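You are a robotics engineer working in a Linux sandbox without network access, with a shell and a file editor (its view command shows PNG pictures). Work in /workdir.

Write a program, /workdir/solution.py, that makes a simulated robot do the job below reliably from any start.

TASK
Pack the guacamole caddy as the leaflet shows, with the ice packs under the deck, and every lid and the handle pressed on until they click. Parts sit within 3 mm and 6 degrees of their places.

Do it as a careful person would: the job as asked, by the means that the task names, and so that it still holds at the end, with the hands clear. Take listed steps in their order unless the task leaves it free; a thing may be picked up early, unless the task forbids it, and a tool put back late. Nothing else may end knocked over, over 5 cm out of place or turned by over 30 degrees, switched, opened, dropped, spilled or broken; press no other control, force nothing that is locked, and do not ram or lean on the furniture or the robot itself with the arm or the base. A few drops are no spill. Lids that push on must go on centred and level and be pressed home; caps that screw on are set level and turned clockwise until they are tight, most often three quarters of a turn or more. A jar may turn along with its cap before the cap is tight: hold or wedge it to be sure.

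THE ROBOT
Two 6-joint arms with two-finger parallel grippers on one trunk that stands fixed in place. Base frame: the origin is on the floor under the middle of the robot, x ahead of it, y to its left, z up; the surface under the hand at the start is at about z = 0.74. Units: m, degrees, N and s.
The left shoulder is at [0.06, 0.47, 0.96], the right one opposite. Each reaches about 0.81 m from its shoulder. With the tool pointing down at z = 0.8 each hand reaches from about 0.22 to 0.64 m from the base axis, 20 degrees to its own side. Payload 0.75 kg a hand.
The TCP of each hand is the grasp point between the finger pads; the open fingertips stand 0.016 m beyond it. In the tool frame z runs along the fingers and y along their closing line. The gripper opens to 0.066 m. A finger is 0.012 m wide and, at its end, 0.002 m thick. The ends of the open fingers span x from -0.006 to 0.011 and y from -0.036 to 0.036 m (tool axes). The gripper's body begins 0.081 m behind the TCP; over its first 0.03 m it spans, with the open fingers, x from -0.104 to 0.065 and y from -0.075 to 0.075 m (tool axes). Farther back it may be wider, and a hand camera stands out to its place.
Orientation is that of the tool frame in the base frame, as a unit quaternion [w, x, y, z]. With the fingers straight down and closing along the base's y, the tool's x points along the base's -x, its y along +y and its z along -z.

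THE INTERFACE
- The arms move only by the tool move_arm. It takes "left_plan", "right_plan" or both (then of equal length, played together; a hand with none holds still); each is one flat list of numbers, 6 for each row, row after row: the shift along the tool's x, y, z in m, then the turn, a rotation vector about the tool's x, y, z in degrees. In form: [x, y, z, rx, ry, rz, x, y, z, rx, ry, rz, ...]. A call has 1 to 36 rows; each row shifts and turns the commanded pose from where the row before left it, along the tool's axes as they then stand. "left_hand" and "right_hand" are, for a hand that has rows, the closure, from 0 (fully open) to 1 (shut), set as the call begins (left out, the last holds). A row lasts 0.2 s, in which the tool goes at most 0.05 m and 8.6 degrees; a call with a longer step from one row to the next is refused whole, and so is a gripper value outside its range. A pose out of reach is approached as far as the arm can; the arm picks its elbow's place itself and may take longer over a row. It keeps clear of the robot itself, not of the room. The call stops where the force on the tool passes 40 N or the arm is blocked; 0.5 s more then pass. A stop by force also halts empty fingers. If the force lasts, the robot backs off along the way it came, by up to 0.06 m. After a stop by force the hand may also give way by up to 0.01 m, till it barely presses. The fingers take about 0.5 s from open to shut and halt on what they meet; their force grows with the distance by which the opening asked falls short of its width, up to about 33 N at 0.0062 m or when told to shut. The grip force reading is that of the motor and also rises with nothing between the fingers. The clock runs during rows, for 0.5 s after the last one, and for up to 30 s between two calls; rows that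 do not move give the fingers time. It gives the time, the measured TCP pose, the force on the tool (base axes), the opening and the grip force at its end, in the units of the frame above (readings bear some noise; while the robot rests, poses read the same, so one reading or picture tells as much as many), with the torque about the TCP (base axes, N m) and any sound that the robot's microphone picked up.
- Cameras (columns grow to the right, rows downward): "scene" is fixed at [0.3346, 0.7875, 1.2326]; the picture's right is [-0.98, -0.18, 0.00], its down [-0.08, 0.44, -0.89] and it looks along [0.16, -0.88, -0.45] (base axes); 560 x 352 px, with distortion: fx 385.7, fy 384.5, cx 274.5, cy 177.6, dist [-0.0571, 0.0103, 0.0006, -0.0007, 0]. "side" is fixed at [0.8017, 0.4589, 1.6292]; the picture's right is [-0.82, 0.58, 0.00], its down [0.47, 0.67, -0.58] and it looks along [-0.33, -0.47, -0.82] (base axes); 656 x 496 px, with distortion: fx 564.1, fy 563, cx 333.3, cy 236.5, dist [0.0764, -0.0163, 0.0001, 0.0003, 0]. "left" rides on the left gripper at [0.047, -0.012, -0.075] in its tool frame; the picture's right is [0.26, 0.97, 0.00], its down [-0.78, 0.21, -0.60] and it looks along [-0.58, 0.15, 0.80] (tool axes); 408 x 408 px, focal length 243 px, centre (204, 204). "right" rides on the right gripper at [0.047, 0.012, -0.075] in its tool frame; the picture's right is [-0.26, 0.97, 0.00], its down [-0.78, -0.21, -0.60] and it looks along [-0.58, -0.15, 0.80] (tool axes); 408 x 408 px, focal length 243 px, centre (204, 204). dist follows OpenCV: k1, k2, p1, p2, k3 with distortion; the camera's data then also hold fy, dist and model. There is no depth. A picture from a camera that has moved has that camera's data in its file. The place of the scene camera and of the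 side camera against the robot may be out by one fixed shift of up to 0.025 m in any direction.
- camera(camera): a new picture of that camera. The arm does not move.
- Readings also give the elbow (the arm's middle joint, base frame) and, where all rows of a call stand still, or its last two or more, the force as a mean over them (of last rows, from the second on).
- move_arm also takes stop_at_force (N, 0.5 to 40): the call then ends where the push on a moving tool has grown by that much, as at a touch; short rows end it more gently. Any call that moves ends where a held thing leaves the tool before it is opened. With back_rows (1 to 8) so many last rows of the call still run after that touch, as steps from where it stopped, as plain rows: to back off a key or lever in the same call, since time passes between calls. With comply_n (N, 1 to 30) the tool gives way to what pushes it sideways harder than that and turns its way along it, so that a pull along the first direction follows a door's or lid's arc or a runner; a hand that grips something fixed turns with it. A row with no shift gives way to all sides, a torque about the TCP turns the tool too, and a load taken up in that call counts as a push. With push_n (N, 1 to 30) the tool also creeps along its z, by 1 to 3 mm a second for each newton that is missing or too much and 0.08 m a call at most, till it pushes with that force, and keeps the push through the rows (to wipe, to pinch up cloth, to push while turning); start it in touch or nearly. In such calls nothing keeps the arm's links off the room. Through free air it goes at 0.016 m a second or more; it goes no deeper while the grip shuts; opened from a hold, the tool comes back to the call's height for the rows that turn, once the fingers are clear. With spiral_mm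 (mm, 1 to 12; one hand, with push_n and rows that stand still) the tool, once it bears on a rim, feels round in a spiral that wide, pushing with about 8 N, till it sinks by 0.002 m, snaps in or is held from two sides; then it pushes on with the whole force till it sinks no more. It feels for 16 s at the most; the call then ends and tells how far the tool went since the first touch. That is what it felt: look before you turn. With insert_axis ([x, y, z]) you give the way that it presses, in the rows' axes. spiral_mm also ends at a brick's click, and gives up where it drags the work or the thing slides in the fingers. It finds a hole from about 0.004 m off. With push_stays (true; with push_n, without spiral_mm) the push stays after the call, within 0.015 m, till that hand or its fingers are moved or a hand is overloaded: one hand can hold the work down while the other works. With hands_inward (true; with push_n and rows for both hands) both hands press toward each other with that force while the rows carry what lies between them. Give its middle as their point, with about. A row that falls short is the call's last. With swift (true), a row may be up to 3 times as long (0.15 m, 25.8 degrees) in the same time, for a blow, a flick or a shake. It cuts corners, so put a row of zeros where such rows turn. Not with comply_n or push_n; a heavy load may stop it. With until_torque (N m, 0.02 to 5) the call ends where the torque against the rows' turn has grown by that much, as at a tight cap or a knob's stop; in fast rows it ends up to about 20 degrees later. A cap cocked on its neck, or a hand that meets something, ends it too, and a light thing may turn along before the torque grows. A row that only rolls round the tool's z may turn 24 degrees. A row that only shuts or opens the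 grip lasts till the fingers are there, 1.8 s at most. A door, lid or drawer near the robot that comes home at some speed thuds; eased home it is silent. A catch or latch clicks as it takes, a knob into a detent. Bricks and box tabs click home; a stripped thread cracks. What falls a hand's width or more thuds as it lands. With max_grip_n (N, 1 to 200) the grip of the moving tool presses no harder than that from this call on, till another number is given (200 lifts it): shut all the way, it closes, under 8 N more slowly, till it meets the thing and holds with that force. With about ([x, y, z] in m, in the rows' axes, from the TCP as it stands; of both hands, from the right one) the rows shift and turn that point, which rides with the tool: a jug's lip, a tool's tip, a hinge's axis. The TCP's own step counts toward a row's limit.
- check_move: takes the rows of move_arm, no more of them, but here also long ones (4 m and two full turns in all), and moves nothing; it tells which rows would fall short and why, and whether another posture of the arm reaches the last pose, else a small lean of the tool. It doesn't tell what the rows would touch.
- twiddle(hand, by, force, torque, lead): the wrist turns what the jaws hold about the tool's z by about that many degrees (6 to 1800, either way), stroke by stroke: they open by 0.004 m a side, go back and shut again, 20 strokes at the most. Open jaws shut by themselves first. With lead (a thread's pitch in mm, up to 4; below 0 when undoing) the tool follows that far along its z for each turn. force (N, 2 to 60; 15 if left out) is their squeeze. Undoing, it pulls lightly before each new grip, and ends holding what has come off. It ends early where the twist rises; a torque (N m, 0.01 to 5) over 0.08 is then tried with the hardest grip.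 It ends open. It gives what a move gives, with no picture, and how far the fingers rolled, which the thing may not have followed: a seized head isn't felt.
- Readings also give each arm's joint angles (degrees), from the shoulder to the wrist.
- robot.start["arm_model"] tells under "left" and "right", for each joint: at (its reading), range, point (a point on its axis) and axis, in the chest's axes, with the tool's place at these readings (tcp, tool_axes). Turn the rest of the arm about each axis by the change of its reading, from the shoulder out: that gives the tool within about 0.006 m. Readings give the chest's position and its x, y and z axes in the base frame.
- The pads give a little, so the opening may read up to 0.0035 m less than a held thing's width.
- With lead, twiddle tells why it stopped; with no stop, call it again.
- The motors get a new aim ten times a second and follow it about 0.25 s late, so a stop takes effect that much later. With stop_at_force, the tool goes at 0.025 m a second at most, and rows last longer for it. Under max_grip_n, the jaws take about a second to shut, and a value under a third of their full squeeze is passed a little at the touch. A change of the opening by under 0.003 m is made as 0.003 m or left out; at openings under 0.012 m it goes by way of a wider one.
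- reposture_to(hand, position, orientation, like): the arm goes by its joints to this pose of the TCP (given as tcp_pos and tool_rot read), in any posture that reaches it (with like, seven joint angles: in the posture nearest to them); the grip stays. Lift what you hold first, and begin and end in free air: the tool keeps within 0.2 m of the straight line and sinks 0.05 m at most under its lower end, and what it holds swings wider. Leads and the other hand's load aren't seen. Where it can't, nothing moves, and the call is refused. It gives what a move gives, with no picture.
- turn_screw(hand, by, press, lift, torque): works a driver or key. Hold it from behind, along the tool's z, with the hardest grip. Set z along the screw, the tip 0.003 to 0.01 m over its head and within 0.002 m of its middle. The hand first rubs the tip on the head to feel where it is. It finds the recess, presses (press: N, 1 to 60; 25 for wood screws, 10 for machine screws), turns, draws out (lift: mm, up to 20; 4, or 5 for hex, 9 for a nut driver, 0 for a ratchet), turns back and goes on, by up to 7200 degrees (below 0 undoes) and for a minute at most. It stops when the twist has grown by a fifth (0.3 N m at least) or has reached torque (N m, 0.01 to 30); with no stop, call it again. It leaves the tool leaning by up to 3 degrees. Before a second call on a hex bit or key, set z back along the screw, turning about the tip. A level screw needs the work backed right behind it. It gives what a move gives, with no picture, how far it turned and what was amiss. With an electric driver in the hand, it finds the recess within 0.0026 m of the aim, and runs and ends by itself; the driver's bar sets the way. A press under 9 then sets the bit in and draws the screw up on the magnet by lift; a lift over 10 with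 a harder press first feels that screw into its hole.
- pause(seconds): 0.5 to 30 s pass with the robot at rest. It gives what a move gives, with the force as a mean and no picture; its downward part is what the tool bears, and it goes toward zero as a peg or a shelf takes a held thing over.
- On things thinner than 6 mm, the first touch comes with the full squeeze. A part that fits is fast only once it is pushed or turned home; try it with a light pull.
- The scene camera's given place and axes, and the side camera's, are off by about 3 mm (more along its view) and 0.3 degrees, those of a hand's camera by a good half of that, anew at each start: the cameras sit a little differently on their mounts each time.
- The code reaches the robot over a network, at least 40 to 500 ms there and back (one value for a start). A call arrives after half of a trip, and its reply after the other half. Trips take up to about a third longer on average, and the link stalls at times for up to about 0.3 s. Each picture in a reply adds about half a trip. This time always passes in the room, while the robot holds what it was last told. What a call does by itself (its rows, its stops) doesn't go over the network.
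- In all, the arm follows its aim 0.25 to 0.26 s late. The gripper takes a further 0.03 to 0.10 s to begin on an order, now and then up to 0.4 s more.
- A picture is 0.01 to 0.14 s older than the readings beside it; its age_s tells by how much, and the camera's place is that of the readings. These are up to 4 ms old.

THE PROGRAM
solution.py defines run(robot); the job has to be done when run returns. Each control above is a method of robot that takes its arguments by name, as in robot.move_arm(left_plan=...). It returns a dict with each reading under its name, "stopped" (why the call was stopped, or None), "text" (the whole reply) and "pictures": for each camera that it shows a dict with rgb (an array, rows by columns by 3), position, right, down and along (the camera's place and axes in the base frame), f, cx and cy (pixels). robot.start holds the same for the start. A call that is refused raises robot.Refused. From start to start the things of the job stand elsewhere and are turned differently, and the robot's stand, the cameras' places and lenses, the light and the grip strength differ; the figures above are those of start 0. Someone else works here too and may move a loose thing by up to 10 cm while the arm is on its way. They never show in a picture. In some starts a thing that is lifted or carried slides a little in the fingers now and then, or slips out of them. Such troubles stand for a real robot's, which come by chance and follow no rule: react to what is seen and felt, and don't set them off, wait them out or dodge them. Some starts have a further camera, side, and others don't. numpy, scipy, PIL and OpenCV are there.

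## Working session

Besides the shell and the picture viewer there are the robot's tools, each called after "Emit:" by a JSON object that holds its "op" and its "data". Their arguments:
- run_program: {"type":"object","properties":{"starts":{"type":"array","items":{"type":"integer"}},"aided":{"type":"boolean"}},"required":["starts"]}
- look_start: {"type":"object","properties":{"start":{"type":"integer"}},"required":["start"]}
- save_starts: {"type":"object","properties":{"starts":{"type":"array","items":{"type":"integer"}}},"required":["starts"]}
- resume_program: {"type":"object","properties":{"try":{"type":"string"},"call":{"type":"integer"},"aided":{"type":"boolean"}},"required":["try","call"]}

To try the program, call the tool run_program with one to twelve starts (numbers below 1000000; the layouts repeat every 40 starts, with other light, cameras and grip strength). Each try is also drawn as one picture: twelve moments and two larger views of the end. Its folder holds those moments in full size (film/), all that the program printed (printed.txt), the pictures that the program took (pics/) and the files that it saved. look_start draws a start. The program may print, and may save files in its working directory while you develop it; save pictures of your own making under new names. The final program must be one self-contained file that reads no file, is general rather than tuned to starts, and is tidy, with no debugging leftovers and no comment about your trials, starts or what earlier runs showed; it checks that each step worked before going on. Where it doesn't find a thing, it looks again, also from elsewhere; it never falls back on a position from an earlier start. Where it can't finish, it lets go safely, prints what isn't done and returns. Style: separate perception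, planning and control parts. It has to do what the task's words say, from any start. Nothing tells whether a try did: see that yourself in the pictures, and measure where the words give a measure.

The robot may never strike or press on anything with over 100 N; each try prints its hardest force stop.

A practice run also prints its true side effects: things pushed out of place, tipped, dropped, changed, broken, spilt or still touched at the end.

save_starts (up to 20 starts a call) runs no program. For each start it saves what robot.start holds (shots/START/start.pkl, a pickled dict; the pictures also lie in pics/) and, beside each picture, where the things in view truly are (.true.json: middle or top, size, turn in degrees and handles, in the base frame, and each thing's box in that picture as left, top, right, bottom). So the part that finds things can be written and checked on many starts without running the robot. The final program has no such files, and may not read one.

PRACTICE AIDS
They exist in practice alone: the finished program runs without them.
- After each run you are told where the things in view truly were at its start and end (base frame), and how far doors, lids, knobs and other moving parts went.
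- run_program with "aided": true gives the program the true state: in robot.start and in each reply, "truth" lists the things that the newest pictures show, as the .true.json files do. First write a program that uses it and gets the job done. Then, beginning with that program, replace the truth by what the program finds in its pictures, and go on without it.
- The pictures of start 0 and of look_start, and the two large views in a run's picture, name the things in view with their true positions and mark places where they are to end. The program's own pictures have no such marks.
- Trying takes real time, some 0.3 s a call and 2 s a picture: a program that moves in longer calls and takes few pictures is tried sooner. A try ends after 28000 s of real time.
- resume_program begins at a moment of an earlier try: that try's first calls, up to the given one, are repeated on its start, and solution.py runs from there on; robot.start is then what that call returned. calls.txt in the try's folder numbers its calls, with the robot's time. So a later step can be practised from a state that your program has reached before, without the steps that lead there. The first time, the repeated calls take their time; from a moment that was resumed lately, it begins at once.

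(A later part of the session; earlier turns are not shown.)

```bash
cd /workdir; for f in tools/*.py; do echo "=== $f"; cat $f; done
```

```text
=== tools/cal0.py
from geo import *
import truth
np.set_printoptions(linewidth=200,suppress=True,precision=2)
AM=truth.start(0)['arm_model']
def fk(h,q):
    m=AM[h]; T=np.eye(4); ax=[];pt=[]
    for k,j in enumerate((0,1,3,4,5,6)):
        a=np.array(m['axis'][j]); a/=np.linalg.norm(a); p=np.array(m['point'][j])+[0,0,.96]
        ax.append(T[:3,:3]@a); pt.append(carry(T,p))
        R=turn(a,q[k]-m['at'][j]); T=T@frame(p-R@p,R)
    u,_,vt=np.linalg.svd(np.array(m['tool_axes']).T)
    T=T@frame(np.array(m['tcp'])+[0,0,.96],u@vt)
    return T,np.array([np.r_[np.cross(a,T[:3,3]-p),a] for a,p in zip(ax,pt)]).T
def q6(rd,h): return np.array(rd[h+'_joint angles'])[[0,1,3,4,5,6]]
def tcp(rd,h):
    qq=rd[h+'_tool_rot']; return frame(rd[h+'_tcp_pos'],Rotation.from_quat([*qq[1:],qq[0]]).as_matrix())
def ik(h,T,q):
    for i in range(8):
        F,J=fk(h,q); q=q+np.degrees(np.linalg.solve(J,gap(T,F)))
    return q
B=lambda R: np.block([[R,np.zeros((3,3))],[np.zeros((3,3)),R]])
def feat(h,q):
    T,J=fk(h,q); return np.hstack([J,B(T[:3,:3])[:,:5],np.eye(6)[:,:3]])
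TH={}
_V=views('006_start0')[:30]; _P,G=pickle.load(open('/tmp/poses2.pkl','rb'))
for h in('left','right'):
    W=np.array([1e3,1e3,1e3,200,200,200]); A=[];b=[]
    for v,p in zip(_V,_P):
        if v.hand==h: Tr=tcp(v.rd,h); A.append(feat(h,q6(v.rd,h))*W[:,None]); b.append(gap(p@inverse(v.read)@Tr,Tr)*W)
    A=np.vstack(A); TH[h]=np.linalg.solve(A.T@A+50*np.eye(14),A.T@np.concatenate(b))
def true_tool(rd,h): return nudged(tcp(rd,h),feat(h,q6(rd,h))@TH[h])
def calibrate(v): v.pose=true_tool(v.rd,v.hand)@inverse(tcp(v.rd,v.hand))@v.read
=== tools/dev.py
import sys,pickle,glob,numpy as np,cv2
sys.path.insert(0,'/workdir/tools')
from mont import mont
def load_src(ns,names=None):
    for f in sorted(glob.glob('/workdir/src/*.py')):
        if names is None or any(f.split('/')[-1].startswith(n) for n in names):
            exec(compile(open(f).read(),f,'exec'),ns)
=== tools/explore_base.py
import numpy as np, pickle, time
from scipy.spatial.transform import Rotation as Rot
def q2R(q): return Rot.from_quat([q[1],q[2],q[3],q[0]]).as_matrix()
def R2q(R):
    q=Rot.from_matrix(R).as_quat(); return [q[3],q[0],q[1],q[2]]
DOWN=np.diag([-1.,1,-1])
def tool(yaw,pitch=0,roll=0):
    return Rot.from_euler('z',yaw,degrees=True).as_matrix()@Rot.from_euler('y',-pitch,degrees=True).as_matrix()@DOWN@Rot.from_euler('z',roll,degrees=True).as_matrix()
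def rows(p0,R0,p1,R1,step=.04):
    rv=Rot.from_matrix(R0.T@R1).as_rotvec(degrees=True)
    n=int(max(1,np.ceil(np.linalg.norm(p1-p0)/step),np.ceil(np.linalg.norm(rv)/8)))
    out=[];R=R0
    for i in range(n):
        out+=list(R.T@(p1-p0)/n)+list(rv/n); R=R@Rot.from_rotvec(rv/n,degrees=True).as_matrix()
    return [float(x) for x in out]
SH={'left':np.array([.06,.47,.96]),'right':np.array([.06,-.47,.96])}
def reach(h,p,R): return np.linalg.norm(np.array(p)-.2*R[:,2]-SH[h])
class X:
    def __init__(s,robot):
        s.robot=robot; st=robot.start; s.last=st
        s.cmd={h:(np.array(st[h+'_tcp_pos']),q2R(st[h+'_tool_rot'])) for h in('left','right')}
        s.log=[]; s.pics=[]
    def go(s,h,p,R=None,step=.04,still=0,**kw):
        p=np.array(p,float)
        if R is None: R=s.cmd[h][1]
        if reach(h,p,R)>.598: print('OUT OF REACH',p,reach(h,p,R)); return None
        r=s.robot.move_arm(**{h+'_plan':rows(*s.cmd[h],p,R,step)+[0.]*6*still},**kw); s.cmd[h]=(p,R)
        e=Rot.from_matrix(q2R(r[h+'_tool_rot'])@R.T).as_rotvec(degrees=True)
        print(h,'t',r['t'],'cmd',p.round(4),'err mm',((np.array(r[h+'_tcp_pos'])-p)*1000).round(1),'deg',e.round(1),'F',r[h+'_ft_force'],'w',r[h+'_gripper_width'],r[h+'_gripper_force'],'q',r[h+'_joint angles'],r['stopped'],[l for l in r['text'].split('\n') if ':' not in l[:22] and 'joints allow' not in l or 'sound' in l])
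        s.last=r; s.log.append((h,p,R,kw,r)); return r
    def grip(s,h,c,**kw):
        return s.go(h,*s.cmd[h],**{h+'_hand':c},**kw)
    def pic(s,c,tag=''):
        r=s.robot.camera(camera=c)
        s.pics.append(dict(cam=c,tag=tag,pic=r['pictures'][c],truth=r.get('truth'),read=s.last,keys=list(r)))
        return r
    def save(s): pickle.dump(dict(log=s.log,pics=s.pics,start=s.robot.start),open('log.pkl','wb'))
=== tools/fit0.py
# early fitter used for measuring geometry
from dev import *
load_src(globals(),['a_'])
class View:
    def __init__(s,pic,open_mask=None):
        s.rgb=pic['rgb']; s.f=pic['f']; s.c=np.array([pic['cx'],pic['cy']])-0.5
        u,_,vt=np.linalg.svd(np.stack([pic['right'],pic['down'],pic['along']],1))
        s.read=frame(pic['position'],u@vt); s.pose=s.read.copy()
        s.img=cv2.GaussianBlur(s.rgb.astype(np.float32),(0,0),0.7)
        s.mask=open_mask
    def project(s,P,pose=None):
        pose=s.pose if pose is None else pose
        q=(P-pose[:3,3])@pose[:3,:3]
        return q[...,:2]/np.maximum(q[...,2:],1e-3)*s.f+s.c,q[...,2]
    def ray(s,uv):
        uv=np.asarray(uv,float)
        return np.concatenate([(uv-s.c)/s.f,np.ones(uv.shape[:-1]+(1,))],-1)@s.pose[:3,:3].T
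    def on_plane(s,uv,z):
        d=s.ray(uv); return s.pose[:3,3]+d*((z-s.pose[2,3])/d[...,2:])
def outline(view,shape,pose,others=(),spacing=4.):
    a,b,nl,nr,cr=shape.lines
    eye=carry(inverse(pose),view.pose[:3,3])
    to=eye-(a+b)/2
    fl,fr=(nl*to).sum(1)>0,(nr*to).sum(1)>0
    k=np.flatnonzero((fl!=fr)|(cr&fl&fr))
    a,b=a[k],b[k]; sil=(fl!=fr)[k]; out=nl[k]+nr[k]
    da=np.linalg.norm(np.cross(unit(a-eye),unit(b-eye)),axis=1)*view.f*1.15
    cum=np.cumsum(da); t=np.arange(spacing/2,cum[-1],spacing); i=np.searchsorted(cum,t)
    P=b[i]+(a[i]-b[i])*((cum[i]-t)/da[i])[:,None]; T=unit(b[i]-a[i])
    W=carry(pose,P); uv,z=view.project(W)
    h,w=view.rgb.shape[:2]
    ok=(z>.02)&(uv>3).all(1)&(uv[:,0]<w-4)&(uv[:,1]<h-4)
    if view.mask is not None: ok[ok]=~view.mask[uv[ok,1].round().astype(int),uv[ok,0].round().astype(int)]
    ok[ok]=~shape.blocks(eye,P[ok])
    for sh,po in others:
        inv=inverse(po); ok[ok]=~sh.blocks(carry(inv,view.pose[:3,3]),carry(inv,W[ok]))
    P,T,W,uv,i=P[ok],T[ok],W[ok],uv[ok],i[ok]
    t2=unit(view.project(W+1e-4*T@pose[:3,:3].T)[0]-uv); n=np.stack([t2[:,1],-t2[:,0]],1)
    n*=np.sign(((view.project(W+1e-4*out[i]@pose[:3,:3].T)[0]-uv)*n).sum(1)+1e-12)[:,None]
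    return dict(P=P,uv=uv,n=n,sil=sil[i],line=k[i])
def candidates(view,uv,n,reach):
    s=np.arange(-reach-2,reach+2.1,.5); t=np.stack([-n[:,1],n[:,0]],1)
    prof=0
    for o in(-1.2,0,1.2):
        q=(uv+o*t)[:,None]+n[:,None]*s[None,:,None]
        prof=prof+cv2.remap(view.img,q[...,0].astype(np.float32),q[...,1].astype(np.float32),cv2.INTER_CUBIC,borderMode=cv2.BORDER_REPLICATE)/3
    g=(prof[:,4:]-prof[:,:-4])/2; m=(prof[:,4:]+prof[:,:-4])/2; s=s[2:-2]
    mu=unit(m); lum=(g*mu).sum(-1); chroma=np.linalg.norm(g-lum[...,None]*mu,axis=-1)
    e=np.hypot(lum,2.5*chroma)
    peak=(e[:,1:-1]>=e[:,:-2])&(e[:,1:-1]>e[:,2:])
    sub=.25*(e[:,:-2]-e[:,2:])/np.minimum(e[:,:-2]-2*e[:,1:-1]+e[:,2:],-1e-6)
    rel=(e/(np.linalg.norm(m,axis=-1)+30))[:,1:-1]
    sc=np.where(peak,rel**2/(rel**2+.04**2),0)
    k=np.argsort(-sc,1)[:,:4]; r=np.arange(len(uv))[:,None]
    return (s[1:-1]+np.clip(sub,-.5,.5))[r,k],sc[r,k]
def fit_cam(view,objs,reaches=(14,8,5,3),sig=(.01,.05),occl=()):
    for reach in reaches:
        S=[outline(view,sh,po,[o for o in list(objs)+list(occl) if o[1] is not po]) for sh,po in objs]
        W=np.concatenate([carry(po,s['P']) for s,(sh,po) in zip(S,objs)]); uv=np.concatenate([s['uv'] for s in S]); n=np.concatenate([s['n'] for s in S])
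        if len(uv)<10: return None
        off,sc=candidates(view,uv,n,reach)
        for sg in np.geomspace(reach/2,max(reach/5,.6),5):
            d=((view.project(W)[0]-uv)*n).sum(1)
            J=np.stack([((view.project(W,nudged(view.pose,e*1e-5))[0]-uv)*n).sum(1)-d for e in np.eye(6)],1)/1e-5
            w=sc*np.exp(-(off-d[:,None])**2/2/sg**2); w=w/(w.sum(1,keepdims=True)+.15)
            ws=w.sum(1); r=(w*(off-d[:,None])).sum(1)
            L=np.diag(np.repeat(1/np.array(sig)**2,3))
            H=(J.T*ws)@J/(4*sg**2)+L
            view.pose=nudged(view.pose,np.linalg.solve(H,J.T@r/(4*sg**2)-L@gap(view.pose,view.read)))
    return dict(n=len(uv),inl=ws.mean(),rms=np.sqrt((w*(off-d[:,None])**2).sum()/w.sum()),cov=np.linalg.inv(H))
def shift_search(view,objs,R=30):
    S=[outline(view,sh,po,[o for o in objs if o[1] is not po],6) for sh,po in objs]
    uv=np.concatenate([s['uv'] for s in S]); n=np.concatenate([s['n'] for s in S])
    if len(uv)<10: return
    img=np.log(cv2.GaussianBlur(view.img,(0,0),1.5)+15)
    gx,gy=cv2.Sobel(img,-1,1,0)/8,cv2.Sobel(img,-1,0,1)/8
    if view.mask is not None: gx[view.mask]=0; gy[view.mask]=0
    sh=np.stack(np.meshgrid(np.arange(-R,R+1,2),np.arange(-R,R+1,2)),-1).reshape(-1,2)
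    best=None; base=view.pose
    W=np.concatenate([carry(po,s['P']) for s,(_,po) in zip(S,objs)])
    for roll in(-4,-2,0,2,4):
        rot=turn(base[:3,2],roll)
        Rm=np.stack([Rotation.from_rotvec(base[:3,:3]@np.array([b,-a,0])/view.f).as_matrix()@rot@base[:3,:3] for a,b in sh]) 
        q=np.einsum('pj,sjk->spk',W-base[:3,3],Rm); q=np.round(q[...,:2]/q[...,2:]*view.f+view.c).astype(int)
        ok=((q>=0)&(q<408)).all(-1); q=np.clip(q,0,407)
        e=np.linalg.norm(gx[q[...,1],q[...,0]]*n[:,0,None]+gy[q[...,1],q[...,0]]*n[:,1,None],axis=-1)
        sc=(np.minimum(e,.12)*ok).sum(1); k=sc.argmax()
        if best is None or sc[k]>best[0]: best=(sc[k],Rm[k])
    view.pose=frame(base[:3,3],best[1])
def draw(view,objs,scale=2,crop=None,gamma=.8,spacing=3):
    im=view.rgb[...,::-1]
    im=(255*(im/255.)**gamma).astype(np.uint8)
    x0,y0,x1,y1=crop or (0,0,im.shape[1],im.shape[0])
    im=cv2.resize(im[y0:y1,x0:x1],None,fx=scale,fy=scale,interpolation=cv2.INTER_CUBIC)
    for sh,po in objs:
        s=outline(view,sh,po,[o for o in objs if o[1] is not po],spacing)
        for (u,v),si in zip(s['uv'],s['sil']):
            cv2.circle(im,(int(((u-x0+.5)*scale-.5)*16),int(((v-y0+.5)*scale-.5)*16)),14,(255,0,255) if si else (0,255,255),-1,cv2.LINE_AA,4)
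    return np.ascontiguousarray(im[::-1,::-1])
def rectify(view,z,cx,cy,hx,hy,ppm=4):
    xs=cx+hx-(np.arange(int(2*hx*1000*ppm))+.5)/ppm/1000; ys=cy+hy-(np.arange(int(2*hy*1000*ppm))+.5)/ppm/1000
    P=np.stack(np.broadcast_arrays(xs[:,None],ys[None,:],z),-1); uv,_=view.project(P)
    im=cv2.remap(view.rgb[...,::-1].copy(),uv[...,0].astype(np.float32),uv[...,1].astype(np.float32),cv2.INTER_CUBIC)
    return (255*(im/255.)**.8).astype(np.uint8)
def grid(im,hx,hy,ppm=4,step=10):
    for k in range(-300,301,step):
        r=int(round((hx*1000-k)*ppm)); c=int(round((hy*1000-k)*ppm))
        if 0<=r<im.shape[0]: im[r,::4]=(0,0,255); cv2.putText(im,str(k),(0,r),0,.35,(0,255,255),1)
        if 0<=c<im.shape[1]: im[::4,c]=(0,0,255); cv2.putText(im,str(k),(c-8,10),0,.33,(0,255,255),1)
    return im
MASK={h:cv2.dilate((cv2.imread(f'/workdir/view/m_{h}.png',0)>140).astype(np.uint8),np.ones((13,13),np.uint8))>0 for h in('left','right')}
def views(run):
    L=pickle.load(open(f'/workdir/runs/{run}/log.pkl','rb')); out=[]
    for p in L['pics']:
        v=View(p['pic'],MASK.get(p['cam'])); v.hand=p['cam']; v.rd=p['read']; v.truth=p['truth']; v.tag=p['tag']; out.append(v)
    return out
=== tools/geo.py
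from fit0 import *
G=dict(dk_r=5,h_x=36,h_y1=-14,h_y2=-88,h_r=23.7,s_y=32,s_r=12.7,t_y=86,t_a=55.5,t_b=25.5,
 b_b=131,b_r=7,b_h=57,bi_a=77,bi_b=128,b_floor=3,so_y=141.5,so_r=9,so_ri=5.6,so_z0=25,so_z1=57,
 l_x=70,l_y=101,l_z=47,b_bev=2,rb_y1=48.5,rb_y2=108.5,rb_x=57.5,rb_h=3,rb_w=1,rb_l=30,rb_l2=18,so_top=57,b_a=80,b_dr=0.01,ld_r0=28.5,ld_h=24,ld_kb=1,cv_b0=1,
 c_r0=21,c_r1=23,c_z=25,c_r2=24.5,c_r3=25,c_ri=23.5,
 ld_r=28.5,ld_z=10,ld_bev=1.5,ld_k=8,
 tb_in=2.5,tb_in1=2,tb_z=25,tb_r=5,
 cv_z=10,cv_r=5,cv_bev=2,cv_ka=7,cv_kb=22,
 ic_r=4,ic_bev=3,sh_r=11.5,sh_z=80,sh_r2=12,hd_y=141.5,hd_r=5,hd_g=55,hd_bend=25)
def bevel(z,a,b,r,e,up=True,n=3):
    t=np.radians(np.linspace(0,90,n+1))
    R=[(z-e+e*np.sin(k) if up else z+e-e*np.sin(k),a-e+e*np.cos(k),b-e+e*np.cos(k),max(r-e+e*np.cos(k),.2)) for k in t]
    return R if up else R[::-1]
def build(G):
    g=type('g',(),G); S={}
    hole=lambda r,x,y: Loft([(0,r),(8,r)],'white',(x,y,0),hollow=True,creases=(1,))
    S['deck']=Shape(Loft([(0,76,127,g.dk_r),(8,76,127,g.dk_r)],'white',creases=(1,)),*[hole(g.h_r,s*g.h_x,y) for s in(-1,1) for y in(g.h_y1,g.h_y2)],hole(g.s_r,0,g.s_y),Loft([(0,g.t_a,g.t_b,.3),(8,g.t_a,g.t_b,.3)],'white',(0,g.t_y,0),hollow=True,creases=(1,)))
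    S['base']=Shape(Loft([(0,g.b_a-g.b_dr,g.b_b-g.b_dr,g.b_r),(g.b_h,g.b_a,g.b_b,g.b_r)],'teal',creases=(1,)),Loft([(g.b_floor,g.bi_a,g.bi_b,g.b_r-3),(g.b_h,g.bi_a,g.bi_b,g.b_r-3)],'teal',hollow=True,creases=(1,),unseen=(0,)),
       *[Loft([(g.so_z0,g.so_r),(g.so_z1,g.so_r)],'teal',(0,s*g.so_y,0),creases=(1,)) for s in(-1,1)],*[Loft([(g.so_z0+3,g.so_ri),(g.so_z1,g.so_ri)],'teal',(0,s*g.so_y,0),creases=(1,),hollow=True) for s in(-1,1)],
       *[Loft([(g.b_floor,(77-g.l_x)/2,(128-g.l_y)/2,.1),(g.l_z,(77-g.l_x)/2,(128-g.l_y)/2,.1)],'teal',(sx*(77+g.l_x)/2,sy*(128+g.l_y)/2,0),creases=(1,)) for sx in(-1,1) for sy in(-1,1)],
       *[Loft([(g.b_floor,g.rb_l,g.rb_w,.1),(g.b_floor+g.rb_h,g.rb_l,g.rb_w,.1)],'teal',(0,sy*y,0),creases=(1,)) for y in(g.rb_y1,g.rb_y2) for sy in(-1,1)],
       *[Loft([(g.b_floor,g.rb_w,g.rb_l2,.1),(g.b_floor+g.rb_h,g.rb_w,g.rb_l2,.1)],'teal',(sx*g.rb_x,sy*(g.rb_y1+g.rb_y2)/2,0),creases=(1,)) for sx in(-1,1) for sy in(-1,1)])
    S['cup']=Shape(Loft([(0,g.c_r0),(g.c_z,g.c_r1),(g.c_z+.01,g.c_r2),(50,g.c_r3)],'red',creases=(3,)))
    S['lid']=Shape(Loft([(0,g.ld_r0),(g.ld_z,g.ld_r),(g.ld_z+.01,g.ld_k),(g.ld_h,g.ld_k)],'white',creases=(1,-1,)))
    S['tub']=Shape(Loft([(0,27-g.tb_in,57-g.tb_in,g.tb_r-1.5),(g.tb_z,27-g.tb_in1,57-g.tb_in1,g.tb_r-1.5),(g.tb_z+.01,27,57,g.tb_r),(50,27,57,g.tb_r)],'cream',creases=(3,)))
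    S['cover']=Shape(Loft(bevel(0,30.5,60.5,g.cv_r,g.cv_b0,False)+bevel(g.cv_z,30.5,60.5,g.cv_r,g.cv_bev),'lime'),Loft([(g.cv_z,g.cv_ka,g.cv_kb,2)]+bevel(24,g.cv_ka,g.cv_kb,2,1.5),'lime',unseen=(0,)))
    S['ice']=Shape(Loft(bevel(0,27.5,55,g.ic_r,g.ic_bev,False)+bevel(18,27.5,55,g.ic_r,g.ic_bev),'blue'))
    S['shaker']=Shape(Loft([(0,g.sh_r),(g.sh_z,g.sh_r),(g.sh_z+.01,g.sh_r2)]+bevel(96,g.sh_r2,g.sh_r2,g.sh_r2,4),'orange',unseen=(0,)))
    alongy=turn(X,-90)
    S['handle']=Shape(*[Loft([(0,g.hd_r),(135-g.hd_bend,g.hd_r)],'steel',(0,s*g.hd_y,0),unseen=(0,1)) for s in(-1,1)],Loft([(-g.hd_y+g.hd_bend,g.hd_r),(g.hd_y-g.hd_bend,g.hd_r)],'steel',(0,0,135),alongy,unseen=(0,1)),Loft([(-g.hd_g,11),(g.hd_g,11)],'teal',(0,0,135),alongy))
    return S
KIND={'ice':'ice','deck':'deck','guacamole':'tub','cup lid':'lid','cover':'cover','shaker':'shaker','handle':'handle','caddy':'base',' cup':'cup'}
def scene(truth):
    out=[]
    for t in truth:
        k=next((v for n,v in KIND.items() if n in t['name']),None)
        if k is None or t['tilt']>2: continue
        yaw=t['yaw']+(90 if k in('deck','base','handle') else 0)
        out.append((k,flat(*t['centre'][:2],t['foot_top_z'][0],yaw)))
    return out
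def bundle(V,scenes,G,free,iters=3,reach=3,verbose=True):
    for it in range(iters):
        S=build(G); SP={k:build({**G,k:G[k]+.05}) for k in free}
        nP=len(free); H=np.eye(nP)/2.**2; b=np.zeros(nP); keep=[]
        for v,sc in zip(V,scenes):
            objs=[(S[k],p) for k,p in sc]; rows=[]
            for k,p in sc:
                o=outline(v,S[k],p,[q for q in objs if q[1] is not p],3)
                if len(o['uv'])<3: continue
                A,B=S[k].lines[:2]; li=o['line']; fr=np.linalg.norm(o['P']-A[li],axis=1)/np.linalg.norm(B[li]-A[li],axis=1)
                W=carry(p,o['P']); off,s=candidates(v,o['uv'],o['n'],reach)
                sg=reach/3; w=s*np.exp(-off**2/2/sg**2); w/=w.sum(1,keepdims=True)+.15
                Jc=np.stack([((v.project(W,nudged(v.pose,e*1e-5))[0]-o['uv'])*o['n']).sum(1) for e in np.eye(6)],1)/1e-5
                Jp=np.zeros((len(W),nP))
                for j,name in enumerate(free):
                    A2,B2=SP[name][k].lines[:2]
                    if A2.shape!=A.shape or np.allclose(A2,A,atol=1e-9): continue
                    Jp[:,j]=((v.project(carry(p,A2[li]+(B2[li]-A2[li])*fr[:,None]))[0]-o['uv'])*o['n']).sum(1)/.05
                rows.append((Jc,Jp,w.sum(1),(w*off).sum(1)))
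            Jc,Jp,ws,r=(np.concatenate(x) for x in zip(*rows))
            L=np.diag(np.repeat(1/np.array([.01,.05])**2,3))
            Hcc=(Jc.T*ws)@Jc+L; Hcp=(Jc.T*ws)@Jp; bc=Jc.T@r-L@gap(v.pose,v.read); K=np.linalg.inv(Hcc)
            H+=(Jp.T*ws)@Jp-Hcp.T@K@Hcp; b+=Jp.T@r-Hcp.T@K@bc; keep.append((K,Hcp,bc))
        d=np.linalg.solve(H,b)*1.3
        for v,(K,Hcp,bc) in zip(V,keep): v.pose=nudged(v.pose,K@(bc-Hcp@d))
        for k,x in zip(free,d): G[k]+=x
    if verbose: print(' '.join(f'{k}={G[k]:.2f}({s:.2f})' for k,s in zip(free,np.sqrt(np.diag(np.linalg.inv(H))))))
=== tools/mont.py
import sys,glob,cv2,numpy as np,os
def mont(files,out,cols=4,scale=1.0,rot=False,gamma=1.0,label=True):
    ims=[]
    for f in files:
        i=cv2.imread(f) if isinstance(f,str) else f.copy()
        if rot: i=np.ascontiguousarray(i[::-1,::-1])
        if gamma!=1: i=(255*(i/255.)**gamma).astype(np.uint8)
        if scale!=1: i=cv2.resize(i,None,fx=scale,fy=scale,interpolation=cv2.INTER_CUBIC)
        if label and isinstance(f,str): cv2.putText(i,os.path.basename(f)[:-4],(3,14),0,.5,(0,255,255),1)
        ims.append(i)
    h=max(i.shape[0] for i in ims); w=max(i.shape[1] for i in ims)
    ims=[cv2.copyMakeBorder(i,0,h-i.shape[0],0,w-i.shape[1],0) for i in ims]
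    while len(ims)%cols: ims.append(np.zeros_like(ims[0]))
    cv2.imwrite(out,np.vstack([np.hstack(ims[i:i+cols]) for i in range(0,len(ims),cols)]))
if __name__=='__main__':
    import argparse
    a=argparse.ArgumentParser(); a.add_argument('f',nargs='+'); a.add_argument('-o',default='/workdir/view/a.png'); a.add_argument('-c',type=int,default=4); a.add_argument('-s',type=float,default=1); a.add_argument('-r',action='store_true'); a.add_argument('-g',type=float,default=1)
    a=a.parse_args(); mont(a.f,a.o,a.c,a.s,a.r,a.g)
=== tools/truth.py
import json,glob,pickle
def things(s):
    out={}
    for f in sorted(glob.glob(f'/workdir/shots/{s}/pics/*.true.json')):
        for t in json.load(open(f))['things']:
            out[(t['name'],tuple(t['centre']))]=t
    return list(out.values())
def start(s): return pickle.load(open(f'/workdir/shots/{s}/start.pkl','rb'))
```

View /workdir/start0/pics/000_side.png

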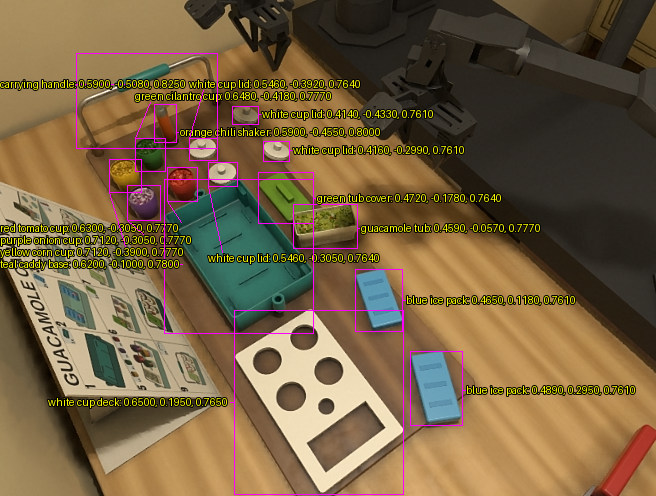

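View /workdir/start0/pics/000_scene.png

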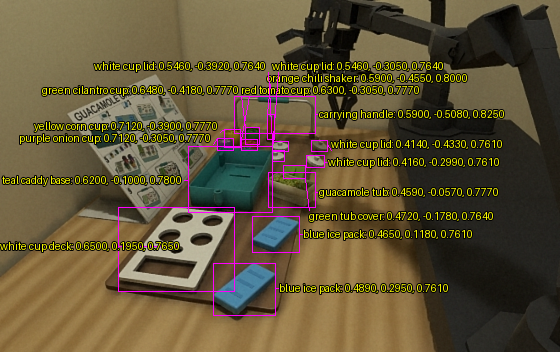

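```bash
cd /workdir; ls runs/006_start0/pics | head -80; python3 tools/mont.py -r -g 0.8 -c 4 -o view/a.png $(ls runs/006_start0/pics/*.png | sed -n '5,20p'); cat solution.py; cat runs/007_start0/printed.txt | tail -30 | cut -c1-260
```

```text
000_left.json
000_left.png
000_right.json
000_right.png
000_scene.json
000_scene.png
000_side.json
000_side.png
003_right.json
003_right.png
006_right.json
006_right.png
008_right.json
008_right.png
010_right.json
010_right.png
012_right.json
012_right.png
015_right.json
015_right.png
017_right.json
017_right.png
020_right.json
020_right.png
022_right.json
022_right.png
024_right.json
024_right.png
027_right.json
027_right.png
029_right.json
029_right.png
031_right.json
031_right.png
034_right.json
034_right.png
036_right.json
036_right.png
039_right.json
039_right.png
041_right.json
041_right.png
043_right.json
043_right.png
047_left.json
047_left.png
049_left.json
049_left.png
052_left.json
052_left.png
054_left.json
054_left.png
056_left.json
056_left.png
059_left.json
059_left.png
061_left.json
061_left.png
063_left.json
063_left.png
066_left.json
066_left.png
068_right.json
068_right.png
071_right.json
071_right.png
073_right.json
073_right.png
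075_right.json
075_right.png
078_right.json
078_right.png
081_right.json
081_right.png
082_side.json
082_side.png
import numpy as np, pickle, time
from scipy.spatial.transform import Rotation as Rot
def q2R(q): return Rot.from_quat([q[1],q[2],q[3],q[0]]).as_matrix()
def R2q(R):
    q=Rot.from_matrix(R).as_quat(); return [q[3],q[0],q[1],q[2]]
DOWN=np.diag([-1.,1,-1])
def tool(yaw,pitch=0,roll=0):
    return Rot.from_euler('z',yaw,degrees=True).as_matrix()@Rot.from_euler('y',-pitch,degrees=True).as_matrix()@DOWN@Rot.from_euler('z',roll,degrees=True).as_matrix()
def rows(p0,R0,p1,R1,step=.04):
    rv=Rot.from_matrix(R0.T@R1).as_rotvec(degrees=True)
    n=int(max(1,np.ceil(np.linalg.norm(p1-p0)/step),np.ceil(np.linalg.norm(rv)/8)))
    out=[];R=R0
    for i in range(n):
        out+=list(R.T@(p1-p0)/n)+list(rv/n); R=R@Rot.from_rotvec(rv/n,degrees=True).as_matrix()
    return [float(x) for x in out]
SH={'left':np.array([.06,.47,.96]),'right':np.array([.06,-.47,.96])}
def reach(h,p,R): return np.linalg.norm(np.array(p)-.2*R[:,2]-SH[h])
class X:
    def __init__(s,robot):
        s.robot=robot; st=robot.start; s.last=st
        s.cmd={h:(np.array(st[h+'_tcp_pos']),q2R(st[h+'_tool_rot'])) for h in('left','right')}
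        s.log=[]; s.pics=[]
    def go(s,h,p,R=None,step=.04,still=0,**kw):
        p=np.array(p,float)
        if R is None: R=s.cmd[h][1]
        if reach(h,p,R)>.598: print('OUT OF REACH',p,reach(h,p,R)); return None
        r=s.robot.move_arm(**{h+'_plan':rows(*s.cmd[h],p,R,step)+[0.]*6*still},**kw); s.cmd[h]=(p,R)
        e=Rot.from_matrix(q2R(r[h+'_tool_rot'])@R.T).as_rotvec(degrees=True)
        print(h,'t',r['t'],'cmd',p.round(4),'err mm',((np.array(r[h+'_tcp_pos'])-p)*1000).round(1),'deg',e.round(1),'F',r[h+'_ft_force'],'w',r[h+'_gripper_width'],r[h+'_gripper_force'],'q',r[h+'_joint angles'],r['stopped'],[l for l in r['text'].split('\n') if ':' not in l[:22] and 'joints allow' not in l or 'sound' in l])
        s.last=r; s.log.append((h,p,R,kw,r)); return r
    def grip(s,h,c,**kw):
        return s.go(h,*s.cmd[h],**{h+'_hand':c},**kw)
    def pic(s,c,tag=''):
        r=s.robot.camera(camera=c)
        s.pics.append(dict(cam=c,tag=tag,pic=r['pictures'][c],truth=r.get('truth'),read=s.last,keys=list(r)))
        return r
    def save(s): pickle.dump(dict(log=s.log,pics=s.pics,start=s.robot.start),open('log.pkl','wb'))
def run(robot):
    x=X(robot)
    x.go('left',[.30,.25,1.0],tool(0))
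    P=np.array([.52,-.15,.9])
    x.go('right',P,tool(30,10))
    for d in ([0,0,-1],[0,0,1],[.8,.6,0],[-.8,-.6,0],[-.6,.8,0],[.6,-.8,0]):
        for k in range(8):
            P=P+np.array(d)*.004; x.go('right',P)
    rng=np.random.default_rng(0)
    for i in range(40):
        P=np.array([rng.uniform(.33,.55),rng.uniform(-.35,-.12),rng.uniform(.9,1.0)])
        R=tool(rng.uniform(-20,60),rng.uniform(0,25),rng.uniform(-30,30))
        if x.go('right',P,R,still=i%2*3):
            x.go('right',P+rng.normal(size=3)*.012,R@Rot.from_rotvec(rng.normal(size=3)*2,degrees=True).as_matrix())
    # table edge
    x.go('right',[.28,-.2,.95],tool(0,-25)); x.pic('right')
    x.go('right',[.28,-.45,.95],tool(0,-25)); x.pic('right')
    # look at the right gripper with the left camera
    x.go('right',[.36,-.06,.86],tool(0))
    x.go('left',[.36,.2,.92],tool(-90,40)); x.pic('left','g'); 
    x.go('left',[.36,.12,.92],tool(-90,40)); x.pic('left','g'); 
    for yaw in (45,90,135,-45,-90):
        if yaw==-45: x.go('right',[.36,-.06,.86],tool(40))
        x.go('right',[.36,-.06,.86],tool(yaw),still=3); x.pic('left','g')
    x.grip('right',1,still=5); x.pic('left','g')
    x.go('right',[.36,-.06,.86],tool(0),still=3); x.pic('left','g')
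    for c in (0,.2,.4,.6,.8,1):
        x.grip('right',c,still=5); x.pic('right','w')
    x.save()
right t 162.5 cmd [ 0.4895 -0.1238  0.9707] err mm [ -0.2   2.4 -13.7] deg [-1.6  1.3  0. ] F [4.6, 4.2, 0.1] w 0.0659 0.1 q [36.0, 25.2, 0.0, 77.8, 10.7, 54.2, -11.9] None []
right t 164.7 cmd [ 0.3674 -0.2172  0.9536] err mm [ 0.9 -1.5 -6.6] deg [-0.8  0.3 -0.2] F [3.0, 1.9, -1.0] w 0.0659 0.0 q [40.5, 0.5, 0.0, 113.7, -3.5, 47.7, -14.6] None []
right t 165.6 cmd [ 0.384  -0.2042  0.95  ] err mm [-1.5 -3.3  1.8] deg [ 0.1  0.1 -0.2] F [-1.7, -2.8, -0.6] w 0.0659 0.1 q [42.4, 2.1, 0.0, 111.5, -9.3, 46.1, -11.1] None []
right t 167.8 cmd [ 0.3931 -0.2973  0.9695] err mm [-1.2  0.3 -2.1] deg [-0.3 -0.2  0.6] F [-2.1, -0.6, -1.5] w 0.0659 0.1 q [27.3, 2.3, 0.0, 105.4, 0.4, 67.5, 19.3] None []
right t 168.7 cmd [ 0.3996 -0.2991  0.9825] err mm [-1.9 -0.1  2.1] deg [ 0.  -0.9  0.4] F [-3.4, -1.5, -1.5] w 0.0659 0.1 q [24.6, 2.7, 0.0, 101.5, 4.5, 71.9, 15.3] None []
right t 170.7 cmd [ 0.3643 -0.1863  0.9844] err mm [-1.2 -3.5  3.3] deg [-0.1 -0.  -0.2] F [-1.9, -2.7, -1.4] w 0.0659 0.1 q [43.5, 5.7, 0.0, 97.3, -1.8, 67.9, 14.5] None []
right t 171.7 cmd [ 0.3798 -0.1928  0.9857] err mm [-2.3 -0.5  3. ] deg [ 0.2 -0.5  0.1] F [-3.4, -2.3, -1.9] w 0.0659 0.2 q [42.3, 6.9, 0.0, 95.6, -2.8, 68.1, 13.9] None []
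right t 173.6 cmd [ 0.3406 -0.3044  0.9636] err mm [ 1.5  1.2 -3.6] deg [-0.2  0.5  0. ] F [3.1, 1.7, 0.6] w 0.0659 0.0 q [28.3, -11.0, 0.0, 123.1, 4.8, 54.0, -35.8] None []
right t 174.6 cmd [ 0.3547 -0.3054  0.9731] err mm [-2.2  0.1 -4.3] deg [-0.4 -0.1  0.1] F [-1.2, -0.3, -1.0] w 0.0659 0.1 q [24.0, -11.1, 0.0, 122.1, 11.2, 53.8, -45.8] None []
right t 176.4 cmd [ 0.3722 -0.3345  0.9773] err mm [-2.4  1.7  1.7] deg [ 0.6 -0.6  0.4] F [-3.0, -1.8, -2.4] w 0.0659 0.0 q [21.3, -7.8, 0.0, 115.3, 4.9, 62.8, -39.0] None []
right t 177.3 cmd [ 0.3681 -0.3646  0.967 ] err mm [2.5 5.1 4.5] deg [ 0.7 -1.4  0.1] F [0.0, -0.2, 1.1] w 0.0659 0.0 q [17.6, -7.8, 0.0, 116.5, 3.6, 63.7, -41.7] None []
right t 179.9 cmd [ 0.28 -0.2   0.95] err mm [ 0.5 -3.2  2.2] deg [-0.1 -1.2  0.1] F [-3.3, -1.9, -1.2] w 0.0659 0.1 q [41.6, 12.3, 0.0, 98.4, 15.5, 87.9, 38.3] None []
right t 182.4 cmd [ 0.28 -0.45  0.95] err mm [ 4.7  3.6 -3.7] deg [ 0.5 -0.   0.1] F [3.2, 0.1, -1.2] w 0.0659 0.0 q [4.1, -3.3, 0.0, 120.1, 2.1, 88.1, 3.4] None []
right t 185.8 cmd [ 0.36 -0.06  0.86] err mm [ 1.6 -1.9  3.2] deg [ 0.  -0.5  0.2] F [-2.9, -4.1, -0.6] w 0.0659 0.0 q [53.6, 36.2, 0.0, 74.0, -0.3, 69.6, 53.5] None []
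left t 189.2 cmd [0.36 0.2  0.92] err mm [-3.5  1.6  3.1] deg [-0.4 -0.3  0. ] F [-2.9, 2.2, -0.4] w 0.0659 0.1 q [25.2, 4.9, 0.0, 121.6, 52.7, 47.2, -100.1] None []
left t 191.0 cmd [0.36 0.12 0.92] err mm [-4.   4.4  3.8] deg [-0.7 -0.  -0. ] F [-2.4, 1.7, 0.9] w 0.0659 0.1 q [36.1, 11.3, 0.0, 112.6, 51.6, 42.1, -89.4] None []
right t 193.9 cmd [ 0.36 -0.06  0.86] err mm [ 2.  -0.9  2.4] deg [-0.1 -0.7  0. ] F [-1.6, -1.6, 0.1] w 0.0659 0.0 q [53.8, 36.4, 0.0, 73.8, -0.6, 69.4, 9.0] None []
right t 196.8 cmd [ 0.36 -0.06  0.86] err mm [ 1.8 -1.   2.3] deg [-0.1 -0.6 -0.2] F [-2.6, -3.9, -0.3] w 0.0659 0.0 q [53.8, 36.4, 0.0, 73.8, -0.7, 69.6, -35.9] None []
right t 199.8 cmd [ 0.36 -0.06  0.86] err mm [ 1.7 -0.6  2.4] deg [-0.3 -0.7 -0.2] F [-2.3, -2.9, 0.1] w 0.0659 0.1 q [53.9, 36.5, 0.0, 73.7, -0.8, 69.6, -80.6] None []
right t 203.3 cmd [ 0.36 -0.06  0.86] err mm [1.8 0.1 2.8] deg [-0.3 -0.6  0.2] F [-1.7, -3.0, 0.3] w 0.0659 0.1 q [53.9, 36.6, 0.0, 73.4, -0.7, 69.9, 13.8] None []
right t 206.9 cmd [ 0.36 -0.06  0.86] err mm [ 1.6 -0.8  1.2] deg [-0.4 -0.7  0.1] F [0.5, 0.1, 0.3] w 0.0659 0.0 q [53.9, 36.7, 0.0, 73.6, -0.8, 69.6, 99.0] None []
right t 209.8 cmd [ 0.36 -0.06  0.86] err mm [ 1.5 -0.9  0.3] deg [-0.5 -0.6  0.2] F [-0.8, -1.2, 1.0] w 0.0659 0.1 q [53.9, 36.7, 0.0, 73.8, -0.9, 69.4, 144.0] None []
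right t 212.6 cmd [ 0.36 -0.06  0.86] err mm [ 0.9 -0.1  0. ] deg [-0.3 -0.6  0.2] F [-0.1, -0.5, -0.2] w 0.0 23.3 q [53.9, 36.7, 0.0, 73.8, -0.6, 69.4, 143.9] None []
right t 216.7 cmd [ 0.36 -0.06  0.86] err mm [1.9 0.4 0.9] deg [-0.2 -0.7 -0.3] F [1.2, 1.5, 0.3] w 0.0 23.1 q [54.0, 36.8, 0.0, 73.5, -0.7, 69.5, 54.4] None []
right t 219.5 cmd [ 0.36 -0.06  0.86] err mm [0.7 0.2 0.5] deg [-0.3 -0.5  0. ] F [-1.3, -0.8, -0.1] w 0.0659 0.1 q [53.9, 36.8, 0.0, 73.6, -0.5, 69.7, 54.1] None []
right t 222.0 cmd [ 0.36 -0.06  0.86] err mm [ 1.4 -0.3  0.4] deg [-0.3 -0.6  0.1] F [-1.6, -2.0, 0.3] w 0.053 0.1 q [53.9, 36.8, 0.0, 73.5, -0.7, 69.7, 54.1] None []
right t 224.6 cmd [ 0.36 -0.06  0.86] err mm [1.5 0.  0. ] deg [-0.3 -0.6  0.1] F [0.9, 1.5, -0.2] w 0.0402 0.0 q [54.0, 36.8, 0.0, 73.6, -0.7, 69.5, 54.1] None []
right t 227.1 cmd [ 0.36 -0.06  0.86] err mm [ 1.5  0.  -0.2] deg [-0.3 -0.6  0.1] F [-1.2, -1.4, -0.3] w 0.0261 0.1 q [54.0, 36.8, 0.0, 73.6, -0.7, 69.5, 54.0] None []
right t 229.9 cmd [ 0.36 -0.06  0.86] err mm [ 1.4  0.2 -0.2] deg [-0.3 -0.6  0.2] F [-1.2, -1.8, 0.9] w 0.0129 0.1 q [54.0, 36.9, 0.0, 73.5, -0.7, 69.6, 54.0] None []
right t 232.4 cmd [ 0.36 -0.06  0.86] err mm [ 1.  -0.2 -1.3] deg [-0.3 -0.6  0.2] F [1.4, 1.0, 1.7] w 0.0 26.3 q [54.0, 36.9, 0.0, 73.8, -0.7, 69.3, 54.0] None []
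```

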